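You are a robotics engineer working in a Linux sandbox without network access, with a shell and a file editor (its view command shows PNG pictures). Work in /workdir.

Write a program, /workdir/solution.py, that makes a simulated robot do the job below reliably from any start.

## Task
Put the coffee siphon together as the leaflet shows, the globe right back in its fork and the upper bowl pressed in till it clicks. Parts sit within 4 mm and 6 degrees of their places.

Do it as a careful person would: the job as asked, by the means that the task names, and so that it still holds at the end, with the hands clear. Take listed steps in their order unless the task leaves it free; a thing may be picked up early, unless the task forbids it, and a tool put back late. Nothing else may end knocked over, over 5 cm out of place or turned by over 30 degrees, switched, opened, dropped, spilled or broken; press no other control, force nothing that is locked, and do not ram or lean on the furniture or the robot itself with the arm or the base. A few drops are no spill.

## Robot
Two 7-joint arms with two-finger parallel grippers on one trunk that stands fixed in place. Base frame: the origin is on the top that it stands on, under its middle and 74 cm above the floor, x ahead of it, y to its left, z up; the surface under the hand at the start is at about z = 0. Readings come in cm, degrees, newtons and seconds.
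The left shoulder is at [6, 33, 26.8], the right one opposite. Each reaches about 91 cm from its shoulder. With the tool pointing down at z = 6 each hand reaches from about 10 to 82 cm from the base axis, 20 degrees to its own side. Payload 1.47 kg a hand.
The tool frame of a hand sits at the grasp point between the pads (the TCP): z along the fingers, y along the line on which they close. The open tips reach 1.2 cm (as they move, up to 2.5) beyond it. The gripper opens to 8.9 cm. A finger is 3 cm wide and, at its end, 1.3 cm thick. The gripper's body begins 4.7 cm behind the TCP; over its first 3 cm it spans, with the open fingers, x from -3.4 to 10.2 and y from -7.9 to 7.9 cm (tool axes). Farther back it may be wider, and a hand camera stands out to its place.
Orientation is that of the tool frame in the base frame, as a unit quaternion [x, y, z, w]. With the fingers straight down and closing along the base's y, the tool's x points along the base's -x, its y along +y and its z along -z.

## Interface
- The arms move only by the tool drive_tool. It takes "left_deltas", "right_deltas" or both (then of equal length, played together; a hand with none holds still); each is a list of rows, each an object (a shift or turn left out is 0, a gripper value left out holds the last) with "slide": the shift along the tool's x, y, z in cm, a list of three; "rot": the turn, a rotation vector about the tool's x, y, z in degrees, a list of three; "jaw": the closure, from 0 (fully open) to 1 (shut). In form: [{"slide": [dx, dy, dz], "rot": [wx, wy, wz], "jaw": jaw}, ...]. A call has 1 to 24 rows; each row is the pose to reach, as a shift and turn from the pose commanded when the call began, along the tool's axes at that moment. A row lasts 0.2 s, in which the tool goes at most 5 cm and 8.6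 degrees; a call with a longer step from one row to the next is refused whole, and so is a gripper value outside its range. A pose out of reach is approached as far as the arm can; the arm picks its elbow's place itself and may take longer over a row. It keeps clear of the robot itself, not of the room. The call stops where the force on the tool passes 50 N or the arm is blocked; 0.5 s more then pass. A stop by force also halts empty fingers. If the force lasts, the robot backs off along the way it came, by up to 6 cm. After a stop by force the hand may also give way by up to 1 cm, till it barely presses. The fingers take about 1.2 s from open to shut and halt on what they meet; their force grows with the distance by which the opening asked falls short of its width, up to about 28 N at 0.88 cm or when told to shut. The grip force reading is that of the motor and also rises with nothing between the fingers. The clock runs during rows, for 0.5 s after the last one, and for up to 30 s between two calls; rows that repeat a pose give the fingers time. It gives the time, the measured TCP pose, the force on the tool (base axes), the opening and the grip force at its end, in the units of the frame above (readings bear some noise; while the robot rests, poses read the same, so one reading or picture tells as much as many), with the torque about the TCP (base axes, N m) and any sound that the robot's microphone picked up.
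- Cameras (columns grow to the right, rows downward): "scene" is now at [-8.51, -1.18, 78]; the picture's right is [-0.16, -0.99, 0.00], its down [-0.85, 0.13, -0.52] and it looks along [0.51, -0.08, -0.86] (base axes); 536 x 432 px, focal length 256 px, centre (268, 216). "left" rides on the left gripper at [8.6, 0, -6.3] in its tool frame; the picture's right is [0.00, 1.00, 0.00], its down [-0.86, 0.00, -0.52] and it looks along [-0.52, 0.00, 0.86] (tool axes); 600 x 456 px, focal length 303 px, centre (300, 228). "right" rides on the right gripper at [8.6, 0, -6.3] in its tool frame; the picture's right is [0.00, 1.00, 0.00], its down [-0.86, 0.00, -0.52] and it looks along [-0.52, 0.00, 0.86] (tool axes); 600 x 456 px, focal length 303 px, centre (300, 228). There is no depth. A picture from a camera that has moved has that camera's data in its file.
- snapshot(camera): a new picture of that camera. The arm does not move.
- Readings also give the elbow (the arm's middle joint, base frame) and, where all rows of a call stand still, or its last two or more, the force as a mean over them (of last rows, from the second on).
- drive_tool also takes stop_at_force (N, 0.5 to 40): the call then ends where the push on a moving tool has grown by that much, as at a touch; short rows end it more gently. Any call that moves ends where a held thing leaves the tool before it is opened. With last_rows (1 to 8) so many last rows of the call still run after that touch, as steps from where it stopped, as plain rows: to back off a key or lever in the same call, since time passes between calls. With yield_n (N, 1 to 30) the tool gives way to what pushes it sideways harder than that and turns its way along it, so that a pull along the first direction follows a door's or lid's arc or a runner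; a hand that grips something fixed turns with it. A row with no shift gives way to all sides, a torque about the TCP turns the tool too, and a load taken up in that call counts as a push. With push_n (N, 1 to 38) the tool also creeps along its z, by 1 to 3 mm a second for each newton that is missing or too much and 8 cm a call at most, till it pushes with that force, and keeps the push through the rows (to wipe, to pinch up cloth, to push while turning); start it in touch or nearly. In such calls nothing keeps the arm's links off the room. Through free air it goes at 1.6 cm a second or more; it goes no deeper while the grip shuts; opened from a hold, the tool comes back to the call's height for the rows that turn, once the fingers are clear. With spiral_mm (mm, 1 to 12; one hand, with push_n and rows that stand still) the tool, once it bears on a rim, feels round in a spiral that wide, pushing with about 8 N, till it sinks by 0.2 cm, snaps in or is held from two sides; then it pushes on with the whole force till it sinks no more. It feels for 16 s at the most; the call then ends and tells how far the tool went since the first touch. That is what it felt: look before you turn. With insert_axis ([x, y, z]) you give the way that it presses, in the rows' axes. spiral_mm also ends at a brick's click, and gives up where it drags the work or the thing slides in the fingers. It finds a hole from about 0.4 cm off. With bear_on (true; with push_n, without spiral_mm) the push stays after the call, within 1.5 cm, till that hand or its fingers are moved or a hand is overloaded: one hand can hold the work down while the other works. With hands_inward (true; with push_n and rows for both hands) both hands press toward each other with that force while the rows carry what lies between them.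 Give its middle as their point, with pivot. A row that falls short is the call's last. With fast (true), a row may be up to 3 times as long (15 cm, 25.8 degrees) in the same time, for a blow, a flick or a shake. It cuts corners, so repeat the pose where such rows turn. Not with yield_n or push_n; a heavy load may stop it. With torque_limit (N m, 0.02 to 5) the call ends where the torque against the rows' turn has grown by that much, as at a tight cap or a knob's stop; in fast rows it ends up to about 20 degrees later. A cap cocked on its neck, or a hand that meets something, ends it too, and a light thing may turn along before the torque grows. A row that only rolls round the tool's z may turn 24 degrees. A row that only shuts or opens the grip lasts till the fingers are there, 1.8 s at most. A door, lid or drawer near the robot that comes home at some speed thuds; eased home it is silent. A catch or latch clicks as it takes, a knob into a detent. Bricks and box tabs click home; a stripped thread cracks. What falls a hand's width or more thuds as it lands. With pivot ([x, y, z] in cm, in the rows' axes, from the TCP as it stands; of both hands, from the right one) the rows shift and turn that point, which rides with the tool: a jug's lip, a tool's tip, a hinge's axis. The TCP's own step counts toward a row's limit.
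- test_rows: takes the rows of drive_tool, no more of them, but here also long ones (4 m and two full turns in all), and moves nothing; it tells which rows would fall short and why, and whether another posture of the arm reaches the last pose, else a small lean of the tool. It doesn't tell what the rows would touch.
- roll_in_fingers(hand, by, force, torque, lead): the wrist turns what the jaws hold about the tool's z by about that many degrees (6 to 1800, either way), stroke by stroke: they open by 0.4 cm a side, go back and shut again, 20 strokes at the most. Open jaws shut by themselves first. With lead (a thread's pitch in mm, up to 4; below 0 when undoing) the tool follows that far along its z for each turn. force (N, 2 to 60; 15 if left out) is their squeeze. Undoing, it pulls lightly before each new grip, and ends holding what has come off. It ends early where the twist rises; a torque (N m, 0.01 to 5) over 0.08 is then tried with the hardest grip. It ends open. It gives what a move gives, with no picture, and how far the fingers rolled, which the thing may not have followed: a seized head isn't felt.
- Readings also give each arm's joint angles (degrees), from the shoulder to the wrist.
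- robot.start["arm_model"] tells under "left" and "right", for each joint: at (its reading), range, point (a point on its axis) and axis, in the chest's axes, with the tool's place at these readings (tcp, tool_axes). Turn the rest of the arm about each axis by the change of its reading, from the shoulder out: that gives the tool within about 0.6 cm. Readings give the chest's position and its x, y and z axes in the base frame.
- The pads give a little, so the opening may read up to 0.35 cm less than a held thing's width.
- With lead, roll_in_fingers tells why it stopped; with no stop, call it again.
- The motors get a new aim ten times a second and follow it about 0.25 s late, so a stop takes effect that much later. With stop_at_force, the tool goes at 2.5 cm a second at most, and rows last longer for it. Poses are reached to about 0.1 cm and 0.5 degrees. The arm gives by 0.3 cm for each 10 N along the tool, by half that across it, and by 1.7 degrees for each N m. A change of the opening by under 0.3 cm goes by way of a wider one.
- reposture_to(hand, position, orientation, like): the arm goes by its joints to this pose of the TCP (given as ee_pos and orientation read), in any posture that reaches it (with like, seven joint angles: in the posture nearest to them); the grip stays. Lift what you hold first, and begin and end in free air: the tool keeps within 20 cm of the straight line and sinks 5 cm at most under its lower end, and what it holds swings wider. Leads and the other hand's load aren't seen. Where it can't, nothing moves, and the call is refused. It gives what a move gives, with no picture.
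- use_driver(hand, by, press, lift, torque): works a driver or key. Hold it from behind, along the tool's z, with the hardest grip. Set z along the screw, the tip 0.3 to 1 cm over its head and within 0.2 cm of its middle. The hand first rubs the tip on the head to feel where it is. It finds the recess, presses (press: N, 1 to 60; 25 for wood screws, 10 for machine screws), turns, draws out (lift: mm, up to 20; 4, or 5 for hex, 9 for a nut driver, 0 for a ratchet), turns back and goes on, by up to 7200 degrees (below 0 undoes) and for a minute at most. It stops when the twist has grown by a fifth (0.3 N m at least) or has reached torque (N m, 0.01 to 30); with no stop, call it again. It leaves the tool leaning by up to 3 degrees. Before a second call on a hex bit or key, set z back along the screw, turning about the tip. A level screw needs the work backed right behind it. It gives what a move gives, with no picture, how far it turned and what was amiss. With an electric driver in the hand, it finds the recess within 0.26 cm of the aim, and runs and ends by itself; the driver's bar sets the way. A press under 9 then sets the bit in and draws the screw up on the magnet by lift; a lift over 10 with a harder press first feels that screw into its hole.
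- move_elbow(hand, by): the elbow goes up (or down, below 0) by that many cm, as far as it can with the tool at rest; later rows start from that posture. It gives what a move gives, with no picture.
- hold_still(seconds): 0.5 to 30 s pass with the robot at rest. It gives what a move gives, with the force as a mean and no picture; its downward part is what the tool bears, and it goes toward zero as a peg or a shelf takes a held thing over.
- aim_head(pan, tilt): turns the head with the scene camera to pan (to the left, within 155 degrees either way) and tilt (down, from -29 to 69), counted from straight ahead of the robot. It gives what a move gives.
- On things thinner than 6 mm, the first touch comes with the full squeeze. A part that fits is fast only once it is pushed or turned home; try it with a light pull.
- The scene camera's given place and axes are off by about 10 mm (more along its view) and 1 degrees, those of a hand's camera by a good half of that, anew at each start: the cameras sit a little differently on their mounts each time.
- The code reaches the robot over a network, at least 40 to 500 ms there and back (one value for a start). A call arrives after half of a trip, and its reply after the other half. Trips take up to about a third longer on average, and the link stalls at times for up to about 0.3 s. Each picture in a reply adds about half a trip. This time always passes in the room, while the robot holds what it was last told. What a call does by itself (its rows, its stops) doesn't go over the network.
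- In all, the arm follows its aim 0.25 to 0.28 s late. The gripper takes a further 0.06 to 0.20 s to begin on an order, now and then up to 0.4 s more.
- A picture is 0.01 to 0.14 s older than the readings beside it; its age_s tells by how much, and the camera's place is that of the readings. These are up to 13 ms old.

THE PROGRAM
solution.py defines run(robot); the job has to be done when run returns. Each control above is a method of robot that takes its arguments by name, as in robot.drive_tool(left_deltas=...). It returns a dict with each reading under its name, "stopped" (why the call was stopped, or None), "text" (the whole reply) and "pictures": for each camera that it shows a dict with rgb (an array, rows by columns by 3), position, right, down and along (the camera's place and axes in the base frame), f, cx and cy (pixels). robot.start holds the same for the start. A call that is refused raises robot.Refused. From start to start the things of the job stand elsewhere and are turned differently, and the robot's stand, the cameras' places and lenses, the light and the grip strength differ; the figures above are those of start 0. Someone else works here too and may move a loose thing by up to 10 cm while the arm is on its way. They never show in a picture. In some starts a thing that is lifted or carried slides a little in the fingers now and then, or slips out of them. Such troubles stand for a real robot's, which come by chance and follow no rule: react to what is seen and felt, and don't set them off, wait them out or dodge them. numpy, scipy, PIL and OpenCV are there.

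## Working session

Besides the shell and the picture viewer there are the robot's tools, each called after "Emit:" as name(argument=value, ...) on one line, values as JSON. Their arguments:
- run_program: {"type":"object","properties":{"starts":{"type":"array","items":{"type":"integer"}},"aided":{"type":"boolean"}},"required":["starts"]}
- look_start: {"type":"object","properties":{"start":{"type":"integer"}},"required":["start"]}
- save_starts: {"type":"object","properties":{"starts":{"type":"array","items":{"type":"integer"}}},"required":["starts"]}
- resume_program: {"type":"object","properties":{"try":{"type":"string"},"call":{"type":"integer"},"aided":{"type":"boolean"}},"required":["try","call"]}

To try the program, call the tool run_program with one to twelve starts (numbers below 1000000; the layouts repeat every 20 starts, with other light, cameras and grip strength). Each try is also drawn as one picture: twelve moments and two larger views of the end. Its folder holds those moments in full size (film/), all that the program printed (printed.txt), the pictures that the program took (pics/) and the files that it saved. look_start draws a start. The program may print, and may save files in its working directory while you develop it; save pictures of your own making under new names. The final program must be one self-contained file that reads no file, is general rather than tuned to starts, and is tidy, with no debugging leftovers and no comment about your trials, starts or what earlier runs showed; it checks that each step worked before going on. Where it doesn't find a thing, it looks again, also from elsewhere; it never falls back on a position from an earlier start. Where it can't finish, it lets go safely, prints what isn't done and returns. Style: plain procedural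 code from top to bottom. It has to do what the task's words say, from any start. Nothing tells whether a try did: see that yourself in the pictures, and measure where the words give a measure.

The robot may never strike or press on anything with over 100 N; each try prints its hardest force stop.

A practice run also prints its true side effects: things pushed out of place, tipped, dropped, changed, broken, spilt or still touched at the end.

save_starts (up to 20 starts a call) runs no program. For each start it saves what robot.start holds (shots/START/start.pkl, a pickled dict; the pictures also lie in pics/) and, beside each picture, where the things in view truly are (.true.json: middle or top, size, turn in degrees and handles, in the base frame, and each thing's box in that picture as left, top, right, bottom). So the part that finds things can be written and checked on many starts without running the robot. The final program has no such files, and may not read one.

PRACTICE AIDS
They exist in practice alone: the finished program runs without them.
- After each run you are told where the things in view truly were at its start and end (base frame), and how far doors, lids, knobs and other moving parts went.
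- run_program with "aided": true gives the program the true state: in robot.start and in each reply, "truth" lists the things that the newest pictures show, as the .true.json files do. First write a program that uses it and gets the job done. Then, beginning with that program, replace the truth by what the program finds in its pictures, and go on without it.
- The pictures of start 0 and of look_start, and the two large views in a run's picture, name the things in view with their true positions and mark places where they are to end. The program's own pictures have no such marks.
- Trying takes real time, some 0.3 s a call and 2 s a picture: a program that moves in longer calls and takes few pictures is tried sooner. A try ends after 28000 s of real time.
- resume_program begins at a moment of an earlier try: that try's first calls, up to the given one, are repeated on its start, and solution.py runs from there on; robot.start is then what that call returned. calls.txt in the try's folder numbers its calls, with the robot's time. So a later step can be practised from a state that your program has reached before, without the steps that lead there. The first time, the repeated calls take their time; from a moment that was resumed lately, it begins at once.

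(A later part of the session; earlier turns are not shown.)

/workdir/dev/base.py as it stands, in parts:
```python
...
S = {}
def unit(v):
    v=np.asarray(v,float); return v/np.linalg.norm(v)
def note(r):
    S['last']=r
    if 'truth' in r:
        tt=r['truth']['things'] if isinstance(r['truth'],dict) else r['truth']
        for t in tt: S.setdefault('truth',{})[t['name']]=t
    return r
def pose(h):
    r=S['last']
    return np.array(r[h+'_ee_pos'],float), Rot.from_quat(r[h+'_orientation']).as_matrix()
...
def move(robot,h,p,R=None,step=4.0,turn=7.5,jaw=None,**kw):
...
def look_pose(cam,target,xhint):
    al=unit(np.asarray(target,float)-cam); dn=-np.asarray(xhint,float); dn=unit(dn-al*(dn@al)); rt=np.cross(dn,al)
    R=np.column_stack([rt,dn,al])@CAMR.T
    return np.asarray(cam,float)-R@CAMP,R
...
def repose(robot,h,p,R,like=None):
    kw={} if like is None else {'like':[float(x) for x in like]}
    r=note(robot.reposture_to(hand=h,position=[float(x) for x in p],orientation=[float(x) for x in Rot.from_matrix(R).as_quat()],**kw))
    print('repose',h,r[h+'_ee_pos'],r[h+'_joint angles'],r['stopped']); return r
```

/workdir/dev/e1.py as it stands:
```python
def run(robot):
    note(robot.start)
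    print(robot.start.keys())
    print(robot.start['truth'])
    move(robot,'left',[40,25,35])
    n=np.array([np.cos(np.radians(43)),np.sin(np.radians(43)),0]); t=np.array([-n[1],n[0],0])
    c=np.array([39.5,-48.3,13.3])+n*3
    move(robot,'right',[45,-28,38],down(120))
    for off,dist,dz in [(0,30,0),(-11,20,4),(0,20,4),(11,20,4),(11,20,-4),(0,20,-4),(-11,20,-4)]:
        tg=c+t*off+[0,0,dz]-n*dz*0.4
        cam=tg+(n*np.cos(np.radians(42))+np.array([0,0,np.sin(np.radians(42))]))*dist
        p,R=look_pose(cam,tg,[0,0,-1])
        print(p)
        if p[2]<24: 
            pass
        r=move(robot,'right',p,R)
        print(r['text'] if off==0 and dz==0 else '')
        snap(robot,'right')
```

Emit:
run_program(starts=[0], aided=true)

```text
start 0: the program crashed; ended at 8 s after 4 calls; force stops 0; side effects: none; picture: runs/003_start0/film.png
truly, at the start (base frame, cm): siphon stand middle [36.4, -17.7, 8.9], turned 53.0 degrees; spirit burner middle [44.7, -6.9, 2.3], turned 21.0 degrees; glass globe middle [55.6, -23.6, 5.6], turned 129.0 degrees; filter rod middle [24.0, 10.1, 12.1], turned 128.0 degrees; siphon lid middle [46.2, 5.3, 1.6], turned 172.0 degrees; upper bowl middle [24.9, -5.0, 2.8], turned -155.0 degrees; leaflet middle [39.5, -48.3, 13.3], turned 133.0 degrees; wooden bowl rest middle [26.8, 6.5, 5.2], turned 128.0 degrees
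truly, at the end (base frame, cm): siphon stand middle [36.4, -17.7, 8.9], turned 53.0 degrees; spirit burner middle [44.7, -6.9, 2.3], turned 21.0 degrees; glass globe middle [55.6, -23.6, 5.6], turned 129.0 degrees; filter rod middle [24.0, 10.1, 12.1], turned 128.0 degrees; siphon lid middle [46.2, 5.3, 1.6], turned 172.0 degrees; upper bowl middle [24.9, -5.0, 2.8], turned -155.0 degrees; leaflet middle [39.5, -48.3, 13.3], turned 133.0 degrees; wooden bowl rest middle [26.8, 6.5, 5.2], turned 128.0 degrees
129.0, 'tilt': 0, 'foot_top_z': [0.0, 11.2]}, {'name': 'filter rod', 'centre': [24.0, 10.1, 12.1], 'size': [2.1, 2.1, 12.3], 'yaw': 128.0, 'tilt': 0, 'foot_top_z': [5.9, 18.2]}, {'name': 'siphon lid', 'centre': [46.2, 5.3, 1.6], 'size': [6.2, 6.2, 3.1], 'yaw': 172.0, 'tilt': 0, 'foot_top_z': [0.0, 3.1]}, {'name': 'upper bowl', 'centre': [24.9, -5.0, 2.8], 'size': [6.0, 6.0, 19.5], 'yaw': -155.0, 'tilt': 86, 'foot_top_z': [-0.9, 6.5]}, {'name': 'leaflet', 'centre': [39.5, -48.3, 13.3], 'size': [42.0, 19.3, 26.5], 'yaw': 133.0, 'tilt': 0, 'foot_top_z': [0.0, 26.5]}, {'name': 'wooden bowl rest', 'centre': [26.8, 6.5, 5.2], 'size': [15.2, 8.0, 10.4], 'yaw': 128.0, 'tilt': 0, 'foot_top_z': [0.0, 10.4]}]
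left at [40.07 25.36 35.06] err [0.07 0.36 0.06] 0.1 F [0.4, -0.2, 0.6] q [5.6, -25.1, 5.4, 120.9, 2.4, 84.0, -169.8]
right at [ 44.98 -27.99  38.03] err [-0.02  0.01  0.03] 0.2 F [0.5, 0.1, -0.8] q [72.5, -27.5, -48.7, 107.1, -20.2, 91.9, -93.4]
[ 50.65 -37.91  29.83]
right at [ 50.67 -37.91  29.82] err [ 0.02 -0.   -0.01] 0.2 F [-0.1, -0.3, -0.5] q [56.1, 7.9, -60.1, 99.6, -5.5, 88.0, -46.5]
time_s: 7.4
left_ee_pos: [40.1, 25.31, 35.08]
left_orientation: [0.0, 1.0, 0.0, 0.0]
left_force: [-0.4, -0.5, -0.8]
left_moment: [-0.02, -0.01, -0.04]
left_gripper_width: 8.89
left_grip_force: 0.1
left_joint angles: [5.6, -25.0, 5.5, 120.8, 2.3, 84.1, -169.6]
left_elbow: [-1.66, 33.12, 55.73]
right_ee_pos: [50.67, -37.91, 29.82]
right_orientation: [0.921, 0.361, -0.137, 0.054]
right_force: [-0.1, -0.3, -0.5]
right_moment: [-0.05, 0.01, -0.03]
right_gripper_width: 8.87
right_grip_force: 0.0
right_joint angles: [56.1, 7.9, -60.1, 99.6, -5.5, 88.0, -46.5]
right_elbow: [13.65, -30.06, 55.42]
right joints allow a turn about the tool's z of: [280.0, -130.0]
chest position: [0.01, -0.0, 26.8]
chest axes: [[1.0, 0.0, 0.0], [0.0, 1.0, 0.0], [0.0, 0.0, 1.0]]
head pan, tilt: [-8.9, 58.9]
[ 51.54 -52.11  27.13]
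Traceback (most recent call last):
  File "solution.py", line 63, in run
    r=move(robot,'right',p,R)
  File "solution.py", line 22, in move
    p0,R0=pose(h)
          ~~~~^^^
  File "solution.py", line 15, in pose
    return np.array(r[h+'_ee_pos'],float), Rot.from_quat(r[h+'_orientation']).as_matrix()
                    ~^^^^^^^^^^^^^
KeyError: 'right_ee_pos'
```

```bash
cd /workdir; sed -i "s/    S\['last'\]=r/    if 'right_ee_pos' in r: S['last']=r/" dev/base.py; sed -i "/print(robot.start/d; s/print(r\['text'\] if.*/print(list(r['pictures']))/" dev/e1.py; cat dev/base.py dev/e1.py > solution.py
```

```text
(no output)
```

Emit:
run_program(starts=[0], aided=true)

```text
start 0: the program ran to its end; ended at 16 s after 16 calls; force stops 0; side effects: none; picture: runs/004_start0/film.png
truly, at the start (base frame, cm): siphon stand middle [36.4, -17.7, 8.9], turned 53.0 degrees; spirit burner middle [44.7, -6.9, 2.3], turned 21.0 degrees; glass globe middle [55.6, -23.6, 5.6], turned 129.0 degrees; filter rod middle [24.0, 10.1, 12.1], turned 128.0 degrees; siphon lid middle [46.2, 5.3, 1.6], turned 172.0 degrees; upper bowl middle [24.9, -5.0, 2.8], turned -155.0 degrees; leaflet middle [39.5, -48.3, 13.3], turned 133.0 degrees; wooden bowl rest middle [26.8, 6.5, 5.2], turned 128.0 degrees
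truly, at the end (base frame, cm): siphon stand middle [36.4, -17.7, 8.9], turned 53.0 degrees; spirit burner middle [44.7, -6.9, 2.3], turned 21.0 degrees; glass globe middle [55.6, -23.6, 5.6], turned 129.0 degrees; filter rod middle [24.0, 10.1, 12.1], turned 128.0 degrees; siphon lid middle [46.2, 5.3, 1.6], turned 172.0 degrees; upper bowl middle [24.9, -5.0, 2.8], turned -155.0 degrees; leaflet middle [39.5, -48.3, 13.3], turned 133.0 degrees; wooden bowl rest middle [26.8, 6.5, 5.2], turned 128.0 degrees
left at [40.06 25.4  35.1 ] err [0.06 0.4  0.1 ] 0.3 F [-0.5, 0.1, -1.2] q [5.6, -25.1, 5.3, 120.9, 2.4, 84.0, -169.9]
right at [ 45.   -27.95  38.  ] err [0.   0.05 0.  ] 0.4 F [0.3, -0.4, -0.4] q [72.4, -27.2, -48.7, 107.0, -20.2, 91.9, -93.5]
[ 50.65 -37.91  29.83]
right at [ 50.64 -37.9   29.83] err [-0.01  0.01  0.  ] 0.4 F [-0.3, -0.5, 0.3] q [56.3, 7.4, -60.2, 99.9, -5.6, 87.7, -46.5]
[]
[ 51.54 -52.11  27.13]
right at [ 51.6  -52.26  27.05] err [ 0.06 -0.15 -0.08] 0.3 F [0.2, 0.5, 0.3] q [38.1, 19.1, -63.2, 97.6, 1.5, 80.0, -68.3]
[]
[ 44.04 -44.06  27.13]
right at [ 44.24 -43.94  27.18] err [0.2  0.12 0.05] 0.4 F [0.7, -0.2, -0.3] q [56.9, -15.1, -58.9, 116.2, -24.3, 85.1, -37.4]
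[]
[ 36.54 -36.02  27.13]
right at [ 36.4  -35.96  27.27] err [-0.14  0.06  0.14] 0.1 F [0.2, 0.3, 0.8] q [53.3, -32.0, -40.2, 129.7, -26.5, 92.5, -20.0]
[]
[ 38.88 -33.84  19.13]
right at [ 38.85 -33.82  19.07] err [-0.03  0.02 -0.06] 0.4 F [0.1, -0.4, 0.7] q [57.8, -21.2, -48.2, 135.5, -24.5, 76.3, -20.0]
[]
[ 46.38 -41.88  19.13]
right at [ 46.26 -41.84  19.15] err [-0.12  0.04  0.02] 0.2 F [-0.1, 0.1, -0.2] q [57.2, -0.7, -62.9, 122.5, -13.8, 69.6, -42.2]
[]
[ 53.88 -49.93  19.13]
right at [ 54.16 -49.78  18.91] err [ 0.28  0.15 -0.22] 0.3 F [0.2, 0.8, 0.7] q [35.8, 27.8, -58.3, 101.7, 9.0, 71.0, -67.4]
[]
```

```bash
cd /workdir; ls runs/004_start0 runs/004_start0/*/; cat runs/004_start0/calls.txt | cut -c1-200; python3 - <<'E'
import cv2,glob
fs=sorted(glob.glob('/workdir/runs/004_start0/pics/*right.png'))
print(fs)
for i,f in enumerate(fs):
    im=cv2.imread(f); cv2.imwrite(f'/tmp/l{i}.png',cv2.resize(im,None,fx=2,fy=2,interpolation=cv2.INTER_CUBIC))
E
```

```text
runs/004_start0:
calls.txt
film
film.png
pics
printed.txt
solution.py

runs/004_start0/film/:
00_0s.png
01_0s.png
02_7s.png
03_7s.png
04_7s.png
05_7s.png
06_13s.png
07_13s.png
08_13s.png
09_13s.png
10_16s.png
11_16s.png

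runs/004_start0/pics/:
000_left.json
000_left.png
000_right.json
000_right.png
000_scene.json
000_scene.png
005_right.json
005_right.png
007_right.json
007_right.png
009_right.json
009_right.png
011_right.json
011_right.png
014_right.json
014_right.png
016_right.json
016_right.png
018_right.json
018_right.png
1 2.0 s drive_tool
2 4.4 s drive_tool
3 7.2 s drive_tool
4 7.3 s snapshot
5 8.8 s drive_tool
6 8.8 s snapshot
7 10.1 s drive_tool
8 10.2 s snapshot
9 11.4 s drive_tool
10 11.5 s snapshot
11 12.8 s drive_tool
12 12.8 s snapshot
13 14.2 s drive_tool
14 14.3 s snapshot
15 15.6 s drive_tool
16 15.7 s snapshot
['/workdir/runs/004_start0/pics/000_right.png', '/workdir/runs/004_start0/pics/005_right.png', '/workdir/runs/004_start0/pics/007_right.png', '/workdir/runs/004_start0/pics/009_right.png', '/workdir/runs/004_start0/pics/011_right.png', '/workdir/runs/004_start0/pics/014_right.png', '/workdir/runs/004_start0/pics/016_right.png', '/workdir/runs/004_start0/pics/018_right.png']
```

View /workdir/runs/004_start0/film.png

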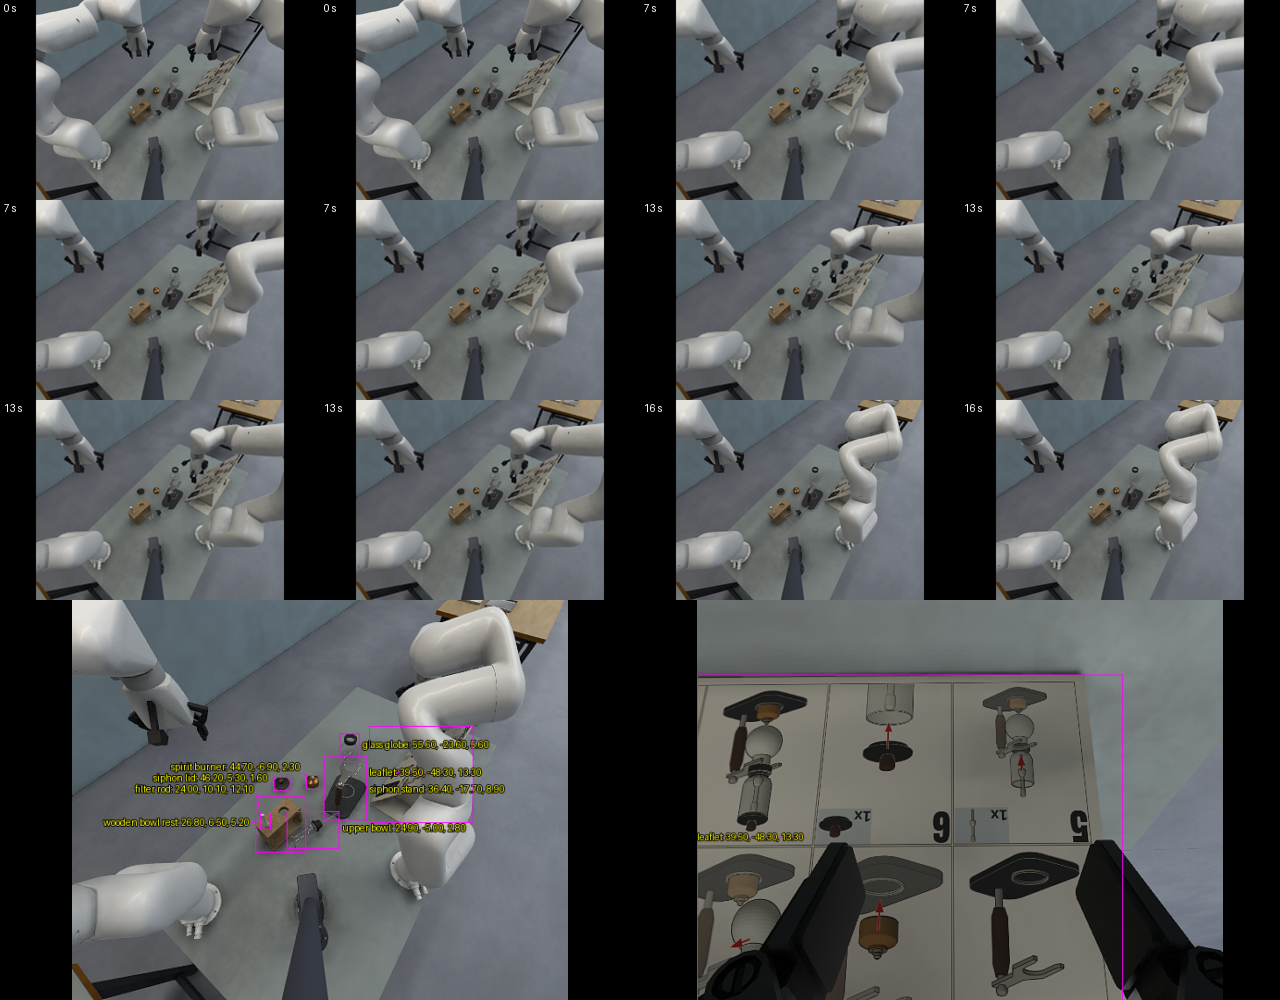

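```bash
cd /workdir; python3 - <<'E'
import cv2,glob,numpy as np
fs=sorted(glob.glob('/workdir/runs/004_start0/pics/*right.png'))
for i,f in enumerate(fs):
    im=cv2.imread(f)[::-1,::-1]; im=np.clip(im*1.6,0,255).astype('uint8'); cv2.imwrite(f'/tmp/l{i}.png',cv2.resize(im,None,fx=2,fy=2,interpolation=cv2.INTER_CUBIC))
E
```

```text
(no output)
```

View /tmp/l1.png

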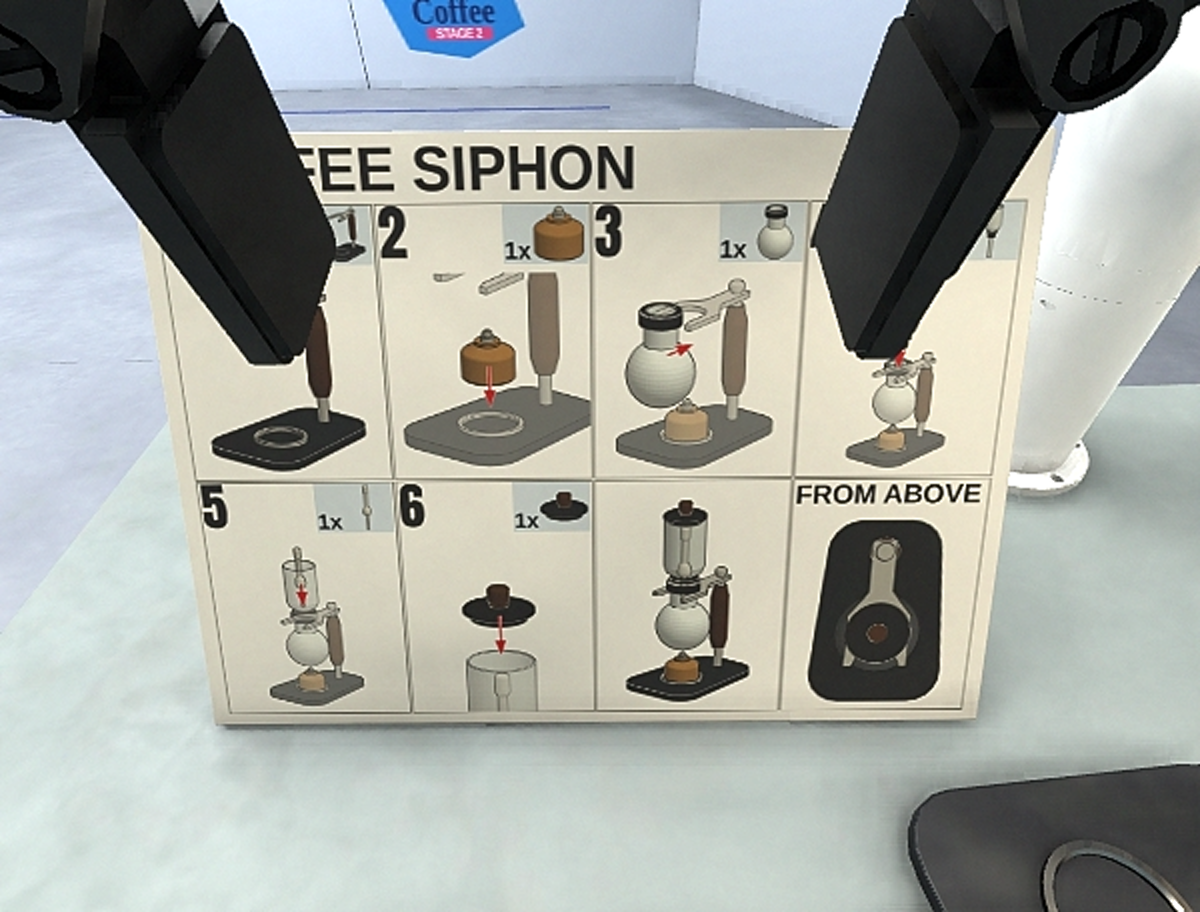

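View /tmp/l3.png

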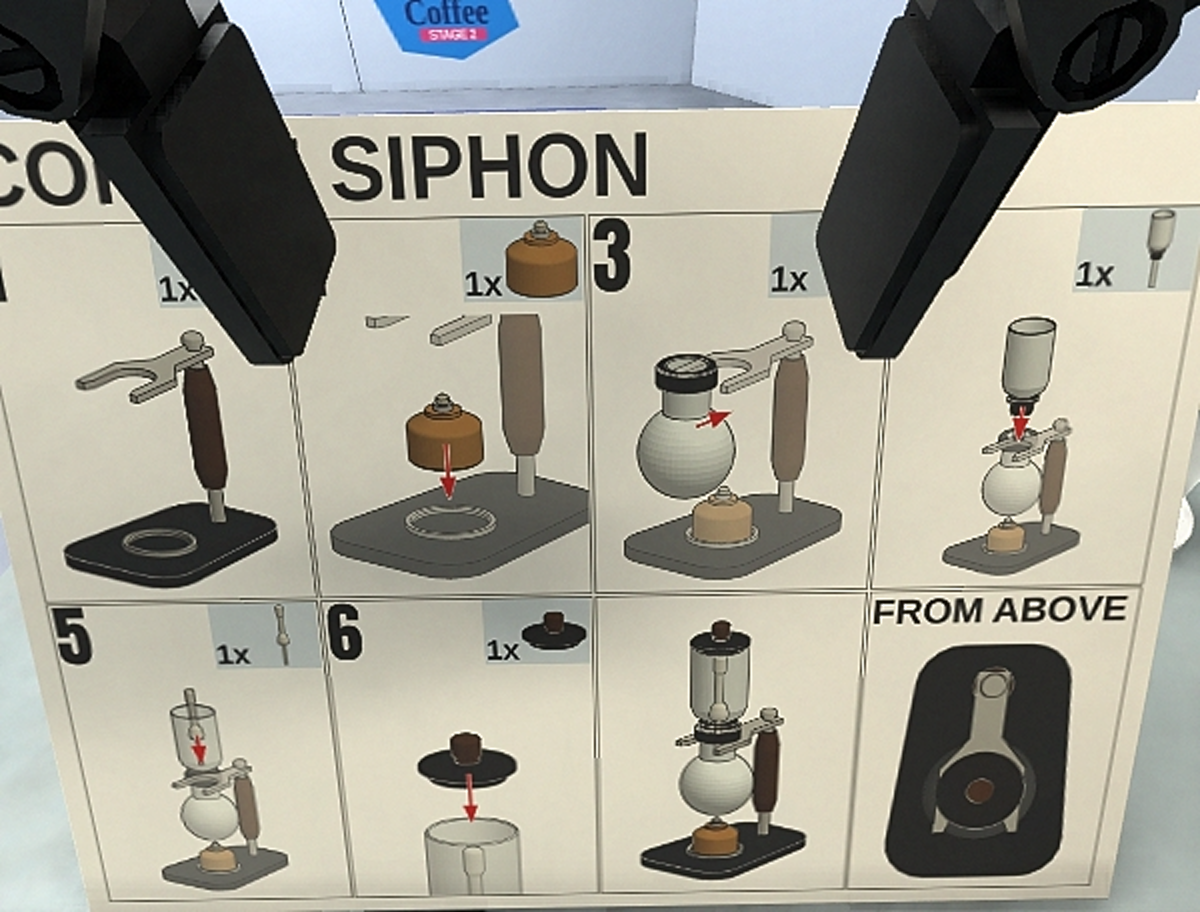

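View /tmp/l5.png

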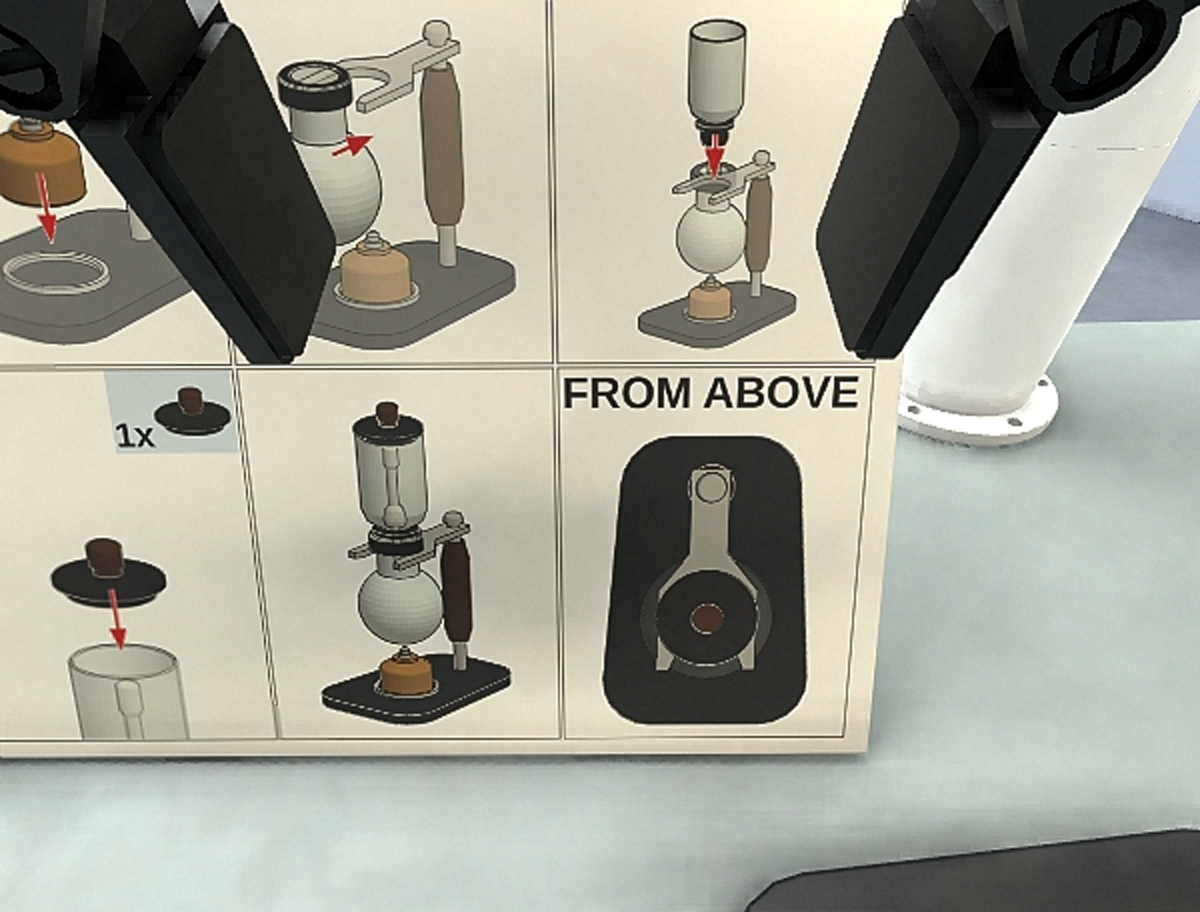

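```bash
cd /workdir; cat > dev/kin.py <<'E'
def rotm(ax,a):
    K=np.array([[0,-ax[2],ax[1]],[ax[2],0,-ax[0]],[-ax[1],ax[0],0]])
    return np.eye(3)+np.sin(a)*K+(1-np.cos(a))*K@K
def fk(h,q):
    m=S['model'][h]; R=np.eye(3); t=np.array(S['chest'],float); P=[];A=[]
    for i in range(7):
        ax=unit(m['axis'][i]); pt=np.array(m['point'][i]); P.append(R@pt+t); A.append(R@ax)
        Ri=rotm(ax,np.radians(q[i]-m['at'][i])); t=R@(pt-Ri@pt)+t; R=R@Ri
    return R@np.array(m['tcp'])+t, R@np.array(m['tool_axes']).T, np.array(P), np.array(A)
def ik(h,p,R,q0,it=80):
    q=np.array(q0,float); lim=np.array(S['model'][h]['range'])+[4,-4]
    for _ in range(it):
        pp,RR,P,A=fk(h,q); e=np.r_[p-pp,20*Rot.from_matrix(R@RR.T).as_rotvec()]
        if np.linalg.norm(e)<0.02: return q
        J=np.vstack([np.cross(A,pp-P).T,20*A.T]); dq=J.T@np.linalg.solve(J@J.T+2*np.eye(6),e)
        dq=np.degrees(dq); dq*=min(1,20/np.abs(dq).max()); q=np.clip(q+dq,lim[:,0],lim[:,1])
def init(st):
    note(st); S['model']=st['arm_model']; S['chest']=st['chest position']
E
python3 - <<'E'
exec(open('/workdir/dev/base.py').read());exec(open('/workdir/dev/kin.py').read())
for s in [0,1,7,11]:
  init(pickle.load(open(f'/workdir/shots/{s}/start.pkl','rb')))
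  for h in['left','right']:
    p,R,P,A=fk(h,[0]*7); print(h,p,R.ravel()); print(P.ravel());print(A.ravel())
init(pickle.load(open(f'/workdir/shots/0/start.pkl','rb')))
print(fk('right',[56.1, 7.9, -60.1, 99.6, -5.5, 88.0, -46.5])[:3])
E
```

```text
left [ -4.08  33.   115.04] [-1. -0.  0.  0. -1. -0.  0. -0.  1.]
[  6.01  33.    26.8    6.01  33.    26.8    6.01  33.    56.1   11.26  33.    56.11   3.51  33.    90.36   3.51  33.    90.36  -4.08  33.   100.06]
[ 0.  0. -1. -0.  1.  0. -0.  0. -1. -0.  1.  0. -0.  0. -1.  0.  1.  0. -0.  0. -1.]
right [ -4.09 -33.   115.03] [-1.  0.  0. -0. -1. -0.  0. -0.  1.]
[  6.01 -33.    26.8    6.01 -33.    26.8    6.02 -33.    56.11  11.26 -33.    56.1    3.51 -33.01  90.35   3.51 -33.01  90.35  -4.09 -33.01 100.05]
[ 0.  0.  1.  0.  1.  0. -0. -0.  1. -0.  1.  0. -0. -0.  1. -0.  1.  0.  0. -0.  1.]
left [ -4.14  33.01 115.06] [-1.  0.  0. -0. -1.  0.  0.  0.  1.]
[  5.98  33.01  26.82   5.98  33.01  26.82   5.98  33.01  56.12  11.22  33.01  56.13   3.47  33.01  90.38   3.47  33.01  90.38  -4.14  33.01 100.08]
[ 0.  0. -1.  0.  1.  0.  0.  0. -1. -0.  1. -0.  0. -0. -1. -0.  1. -0. -0. -0. -1.]
right [ -4.13 -32.99 115.06] [-1. -0.  0.  0. -1. -0.  0. -0.  1.]
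[  5.98 -32.99  26.82   5.98 -32.99  26.82   5.98 -32.99  56.12  11.22 -32.99  56.12   3.47 -32.99  90.38   3.47 -32.99  90.38  -4.13 -32.99 100.08]
[ 0.  0.  1.  0.  1.  0.  0.  0.  1.  0.  1.  0.  0. -0.  1.  0.  1.  0.  0. -0.  1.]
left [ -4.09  33.   115.04] [-1. -0. -0.  0. -1.  0. -0.  0.  1.]
[  6.    32.99  26.8    6.    32.99  26.8    6.    32.99  56.11  11.25  33.    56.1    3.51  32.99  90.36   3.51  32.99  90.36  -4.09  32.99 100.06]
[ 0.  0. -1. -0.  1.  0.  0. -0. -1. -0.  1. -0. -0. -0. -1. -0.  1. -0.  0. -0. -1.]
right [ -4.12 -33.01 115.03] [-1.  0. -0. -0. -1.  0. -0.  0.  1.]
[  6.   -33.01  26.8    6.   -33.01  26.8    6.   -33.01  56.1   11.25 -33.01  56.1    3.49 -33.01  90.35   3.49 -33.01  90.35  -4.11 -33.01 100.05]
[ 0.  0.  1.  0.  1.  0. -0. -0.  1.  0.  1.  0.  0.  0.  1.  0.  1. -0. -0.  0.  1.]
left [ -4.12  33.01 115.03] [-1. -0. -0.  0. -1. -0. -0. -0.  1.]
[  6.    33.01  26.79   6.    33.01  26.79   6.    33.    56.1   11.25  33.01  56.1    3.5   33.01  90.35   3.5   33.01  90.35  -4.11  33.01 100.05]
[ 0.  0. -1.  0.  1.  0.  0.  0. -1. -0.  1.  0.  0. -0. -1.  0.  1.  0.  0.  0. -1.]
right [ -4.09 -32.98 115.02] [-1. -0.  0.  0. -1. -0.  0. -0.  1.]
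[  6.   -32.99  26.79   6.   -32.99  26.79   6.   -32.99  56.09  11.26 -32.99  56.09   3.51 -32.99  90.34   3.51 -32.99  90.34  -4.1  -32.99 100.04]
[ 0.  0.  1. -0.  1.  0.  0.  0.  1. -0.  1.  0.  0. -0.  1.  0.  1.  0.  0. -0.  1.]
(array([ 50.68, -37.92,  29.83]), array([[ 0.7 ,  0.68, -0.21],
       [ 0.65, -0.73, -0.2 ],
       [-0.29,  0.  , -0.96]]), array([[  6.01, -33.  ,  26.8 ],
       [  6.01, -33.  ,  26.8 ],
       [  8.26, -29.65,  55.83],
       [ 13.48, -30.04,  55.46],
       [ 48.51, -32.41,  54.97],
       [ 48.51, -32.41,  54.97],
       [ 53.87, -34.97,  44.17]]))
```

```bash
cd /workdir; cat > dev/e2.py <<'E'
def view(robot,h,tg,az,el,dist,fam):
    tg=np.array(tg,float); a,e=np.radians([az,el]); cam=tg+dist*np.array([np.cos(a)*np.cos(e),np.sin(a)*np.cos(e),np.sin(e)])
    hint=[0,0,1] if fam=='A' else [0,0,-1]
    if el>80: hint=np.array([np.cos(a),np.sin(a),0])*(1 if fam=='B' else -1)
    p,R=look_pose(cam,tg,hint)
    q0=S['last'][h+'_joint angles']; best=None; rng=np.random.default_rng(0)
    for k in range(20):
        q=ik(h,p,R,np.array(q0)+rng.normal(size=7)*(40 if k else 0))
        if q is not None:
            c=np.abs(q-q0).sum()
            if best is None or c<best[0]: best=(c,q)
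    if best is None: print('no ik',tg,az,el); return
    return p,R,best[1]
def go(robot,h,*a,up=32):
    v=view(robot,h,*a)
    if v is None: return
    p,R,q=v
    p0,R0=pose(h)
    if p0[2]<up: move(robot,h,[p0[0],p0[1],up])
    try: repose(robot,h,[p[0],p[1],max(up,p[2])],R,q)
    except robot.Refused as e: print('refused',e); return
    move(robot,h,p,R); r=robot.snapshot(camera=h); print('PIC',a,r['text'])
def run(robot):
    init(robot.start)
    move(robot,'right',[25,-45,45])
    go(robot,'left',[36.4,-17.7,9],100,89,28,'B')
    go(robot,'left',[36.4,-17.7,9],53,12,26,'B')
    go(robot,'left',[44.7,-6.9,2.3],80,22,17,'B')
    go(robot,'left',[46.2,5.3,1.6],100,25,15,'B')
    go(robot,'left',[55.6,-23.6,6],80,12,20,'B')
    go(robot,'left',[25,8.5,10],90,10,22,'B')
    go(robot,'left',[26.8,6.5,9],130,89,24,'B',up=36)
    go(robot,'left',[24.9,-5,3],150,89,24,'B')
    go(robot,'left',[55.6,-23.6,8],130,89,20,'B')
    go(robot,'left',[45,-1,2],130,89,20,'B')
E
cat dev/base.py dev/kin.py dev/e2.py > solution.py
```

```text
(no output)
```

Emit:
run_program(starts=[0])

```text
start 0: the program ran to its end; ended at 54 s after 31 calls; force stops 0; side effects: none; picture: runs/005_start0/film.png
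truly, at the start (base frame, cm): siphon stand middle [36.4, -17.7, 8.9], turned 53.0 degrees; spirit burner middle [44.7, -6.9, 2.3], turned 21.0 degrees; glass globe middle [55.6, -23.6, 5.6], turned 129.0 degrees; filter rod middle [24.0, 10.1, 12.1], turned 128.0 degrees; siphon lid middle [46.2, 5.3, 1.6], turned 172.0 degrees; upper bowl middle [24.9, -5.0, 2.8], turned -155.0 degrees; leaflet middle [39.5, -48.3, 13.3], turned 133.0 degrees; wooden bowl rest middle [26.8, 6.5, 5.2], turned 128.0 degrees
truly, at the end (base frame, cm): siphon stand middle [36.4, -17.7, 8.9], turned 53.0 degrees; spirit burner middle [44.7, -6.9, 2.3], turned 21.0 degrees; glass globe middle [55.6, -23.6, 5.6], turned 129.0 degrees; filter rod middle [24.0, 10.1, 12.1], turned 128.0 degrees; siphon lid middle [46.2, 5.3, 1.6], turned 172.0 degrees; upper bowl middle [24.9, -5.0, 2.8], turned -155.0 degrees; wooden bowl rest middle [26.8, 6.5, 5.2], turned 128.0 degrees; leaflet middle [39.5, -48.3, 13.3], turned 133.0 degrees
, 64.6, 60.9]
PIC ([36.4, -17.7, 9], 53, 12, 26, 'B') taken
left at [45.43 -6.03 31.93] err [-0.11 -0.29 -0.07] 0.4 F [0.4, -0.5, -0.4] q [5.6, 17.8, 25.4, 91.3, 39.4, 81.0, 74.1]
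repose left [45.6, -1.84, 32.0] [12.7, -1.3, 15.6, 111.5, 39.9, 63.0, 91.9] None
left at [45.53 -1.73  8.66] err [-0.06  0.15 -0.11] 0.3 F [0.0, 0.1, -0.3] q [14.4, 19.2, 18.6, 124.8, 54.3, 35.4, 66.2]
PIC ([44.7, -6.9, 2.3], 80, 22, 17, 'B') taken
left at [45.59 -1.69 32.3 ] err [0.06 0.04 0.3 ] 0.3 F [-0.4, 0.2, 0.0] q [12.8, -1.3, 15.2, 110.9, 39.6, 63.9, 92.2]
repose left [45.73, 8.1, 32.05] [-6.1, -17.3, 23.3, 125.7, 42.8, 60.5, 98.7] None
left at [45.58  8.29  7.42] err [-0.11  0.09 -0.06] 0.1 F [-0.1, 0.7, 0.0] q [-0.8, 10.3, 27.5, 139.5, 65.7, 24.6, 65.9]
PIC ([46.2, 5.3, 1.6], 100, 25, 15, 'B') taken
left at [45.5   8.21 32.08] err [-0.08 -0.08  0.08] 0.2 F [-0.3, -0.4, 0.6] q [-4.1, -17.5, 21.5, 126.1, 42.2, 60.4, 99.1]
repose left [57.22, -14.55, 32.01] [14.5, 32.5, 24.5, 74.3, 34.5, 59.3, 99.5] None
left at [ 57.36 -14.84  12.06] err [ 0.18 -0.18 -0.05] 0.1 F [-0.2, -0.2, -0.3] q [14.6, 45.5, 25.6, 85.3, 40.3, 41.2, 81.7]
PIC ([55.6, -23.6, 6], 80, 12, 20, 'B') taken
left at [ 57.11 -14.74  31.85] err [-0.25  0.1  -0.15] 0.3 F [0.5, -0.8, 1.4] q [15.7, 32.6, 23.1, 73.9, 35.1, 59.8, 99.6]
repose left [25.01, 19.73, 31.97] [-18.8, -59.5, 0.4, 156.2, 46.7, 99.3, 72.6] None
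left at [25.09 19.91 16.39] err [0.09 0.15 0.25] 0.4 F [-0.4, -0.8, -0.6] q [-39.8, -54.4, 26.3, 173.6, 61.5, 93.7, 44.2]
PIC ([25, 8.5, 10], 90, 10, 22, 'B') taken
left at [25.04 19.78 35.96] err [-0.05 -0.13 -0.04] 0.4 F [0.6, 0.2, -0.1] q [-40.9, -59.2, 10.6, 147.4, 52.1, 116.5, 65.9]
repose left [29.31, 3.56, 36.0] [-66.6, -47.7, 78.2, 82.9, 29.6, 128.9, 142.2] None
left at [29.31  3.49 23.23] err [ 0.04 -0.07  0.01] 0.1 F [0.1, 0.9, 0.8] q [-60.7, -56.8, 82.1, 102.8, 37.3, 113.7, 140.3]
PIC ([26.8, 6.5, 9], 130, 89, 24, 'B') taken
left at [29.24  3.52 32.06] err [-0.07  0.03  0.06] 0.2 F [-0.1, -0.8, 0.1] q [-63.4, -50.8, 77.9, 90.6, 31.7, 123.8, 141.4]
repose left [28.24, -6.98, 32.01] [-79.2, -53.7, 86.5, 69.8, 53.0, 134.5, 173.6] None
left at [28.25 -6.71 17.34] err [0.02 0.21 0.12] 0.4 F [0.4, -0.3, 0.3] q [-71.0, -64.7, 90.1, 90.8, 58.1, 119.2, 167.0]
PIC ([24.9, -5, 3], 150, 89, 24, 'B') taken
no ik [ 55.6 -23.6   8. ] 130 89
left at [28.27 -6.81 31.8 ] err [ 0.02 -0.1  -0.2 ] 0.2 F [0.7, 0.1, 1.4] q [-78.7, -53.7, 86.4, 70.7, 52.7, 134.1, 173.8]
refused it found no way there; nothing moved
```

```bash
cd /workdir; ls runs/005_start0/pics; cat > dev/mont.py <<'E'
import cv2,sys,numpy as np
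def mont(ims,cols=2,out='/tmp/m.png'):
    h=max(i.shape[0] for i in ims); w=max(i.shape[1] for i in ims); rows=-(-len(ims)//cols)
    M=np.zeros((rows*h,cols*w,3),'uint8')
    for k,i in enumerate(ims): M[k//cols*h:k//cols*h+i.shape[0],k%cols*w:k%cols*w+i.shape[1]]=i
    cv2.imwrite(out,M)
if __name__=='__main__':
    a=sys.argv[1:]; flip='-f' in a; a=[x for x in a if x!='-f']; cols=int(a[0])
    ims=[]
    for f in a[1:]:
        im=cv2.imread(f)
        if flip: im=im[::-1,::-1].copy()
        cv2.putText(im,f.split('/')[-1],(3,14),0,0.45,(0,255,255),1); ims.append(im)
    mont(ims,cols)
E
python3 dev/mont.py 3 -f $(ls runs/005_start0/pics/*left.png | tail -n +2)
```

```text
000_left.json
000_left.png
000_right.json
000_right.png
000_scene.json
000_scene.png
007_left.json
007_left.png
012_left.json
012_left.png
017_left.json
017_left.png
022_left.json
022_left.png
028_left.json
028_left.png
033_left.json
033_left.png
037_left.json
037_left.png
```

View /tmp/m.png

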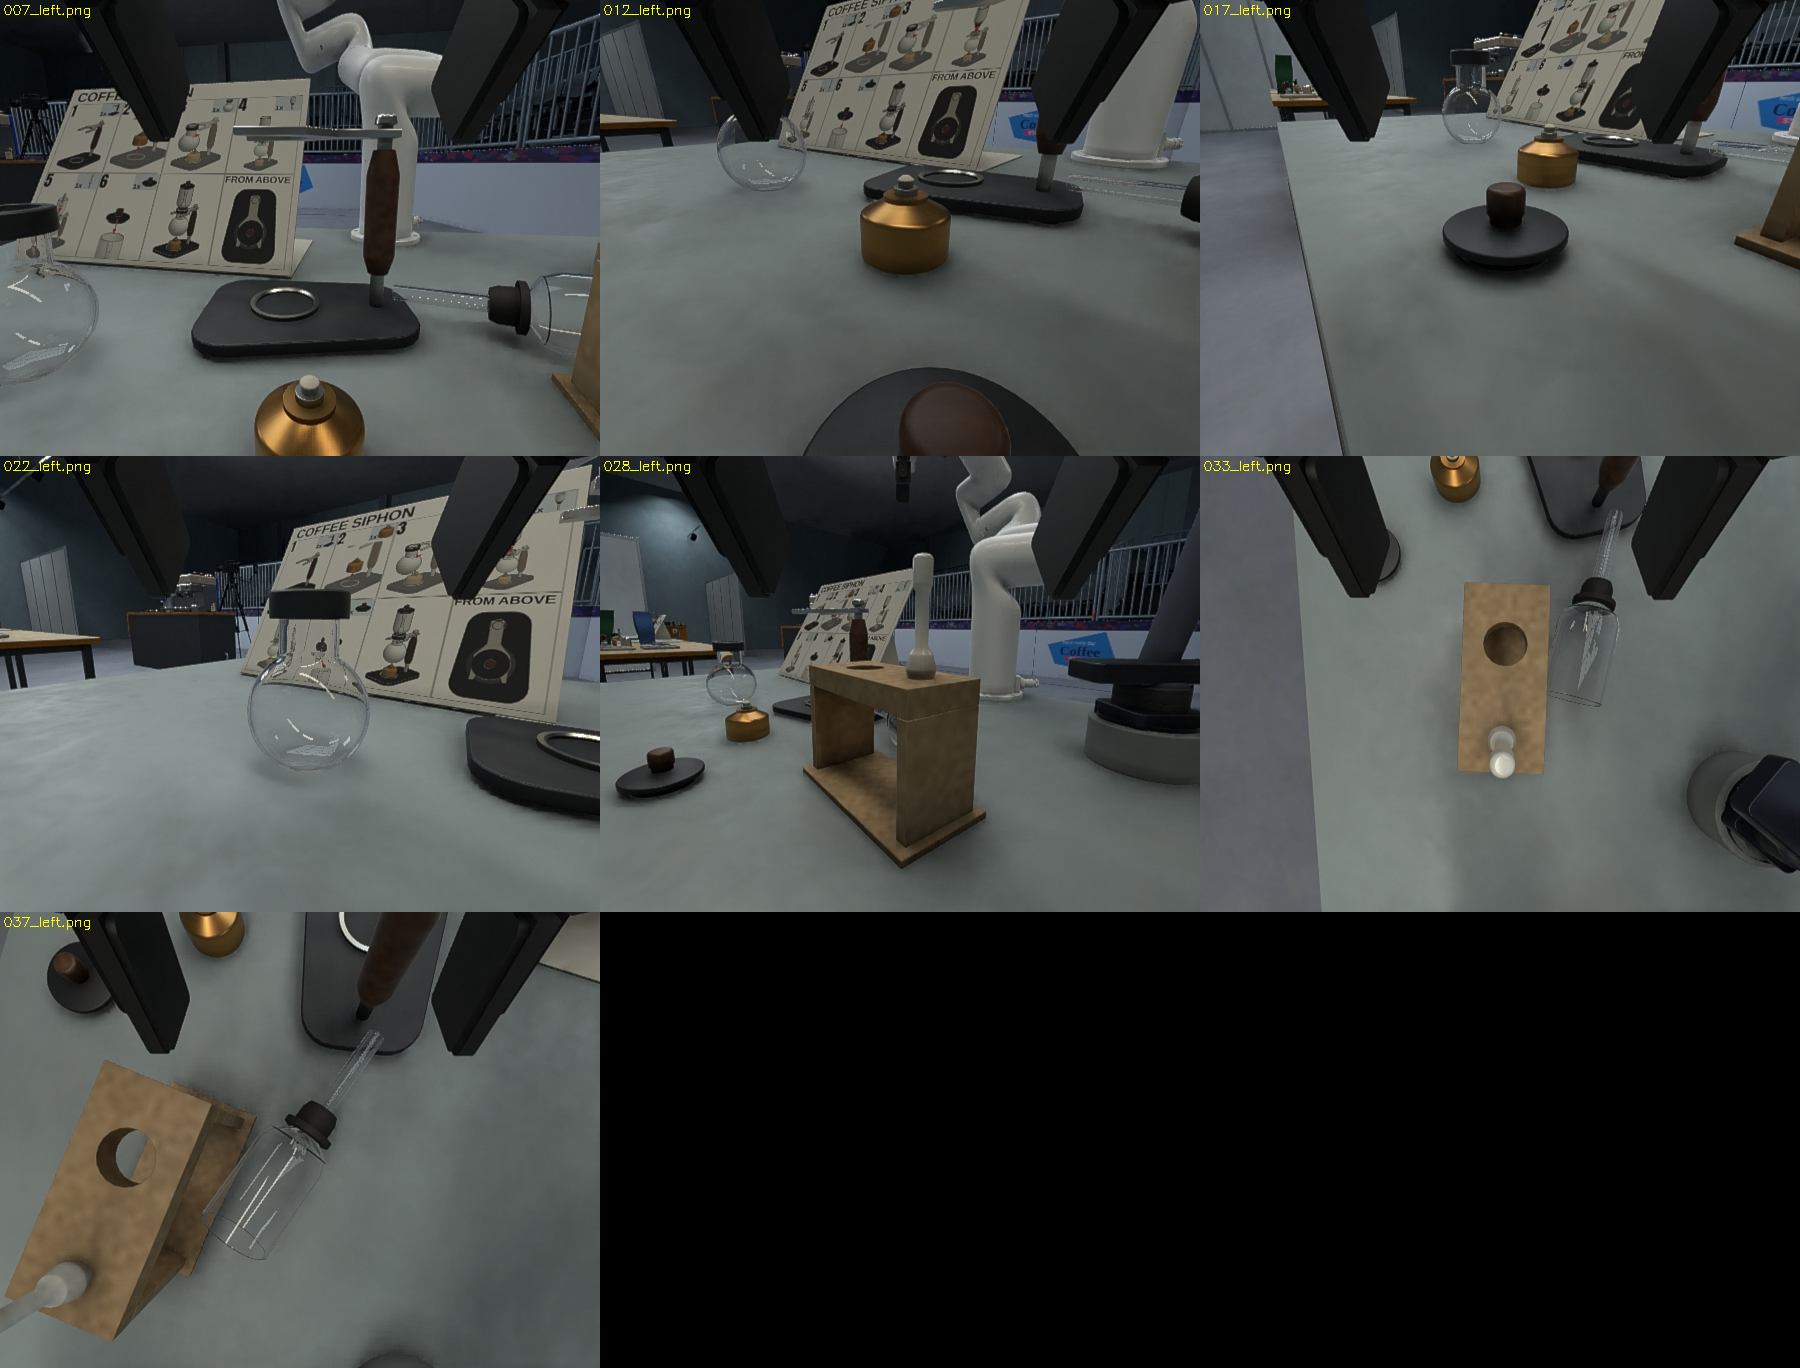

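```bash
cd /workdir; cat > dev/ortho.py <<'E'
import sys; sys.path.insert(0,'/workdir/dev')
from mont import mont
import cv2,pickle,numpy as np
def ortho(p,z=2,s=5,x0=-5,x1=75,y0=-50,y1=35):
    X,Y=np.meshgrid(np.arange(x1,x0,-1/s),np.arange(y1,y0,-1/s),indexing='ij')
    D=np.stack([X,Y,0*X+z],-1)-p['position']; w=D@p['along']
    u=p['cx']+p['f']*(D@p['right'])/w; v=p['cy']+p['f']*(D@p['down'])/w
    return cv2.remap(p['rgb'][...,::-1],u.astype('f4')-.5,v.astype('f4')-.5,cv2.INTER_CUBIC)
if __name__=='__main__':
    ims=[]
    for s in range(20):
        d=pickle.load(open(f'/workdir/shots/{s}/start.pkl','rb'))
        im=ortho(d['pictures']['scene'],s=4.5); cv2.putText(im,str(s),(3,14),0,0.55,(0,255,255),2); ims.append(im)
    mont(ims,5)
E
python3 dev/ortho.py
```

```text
(no output)
```

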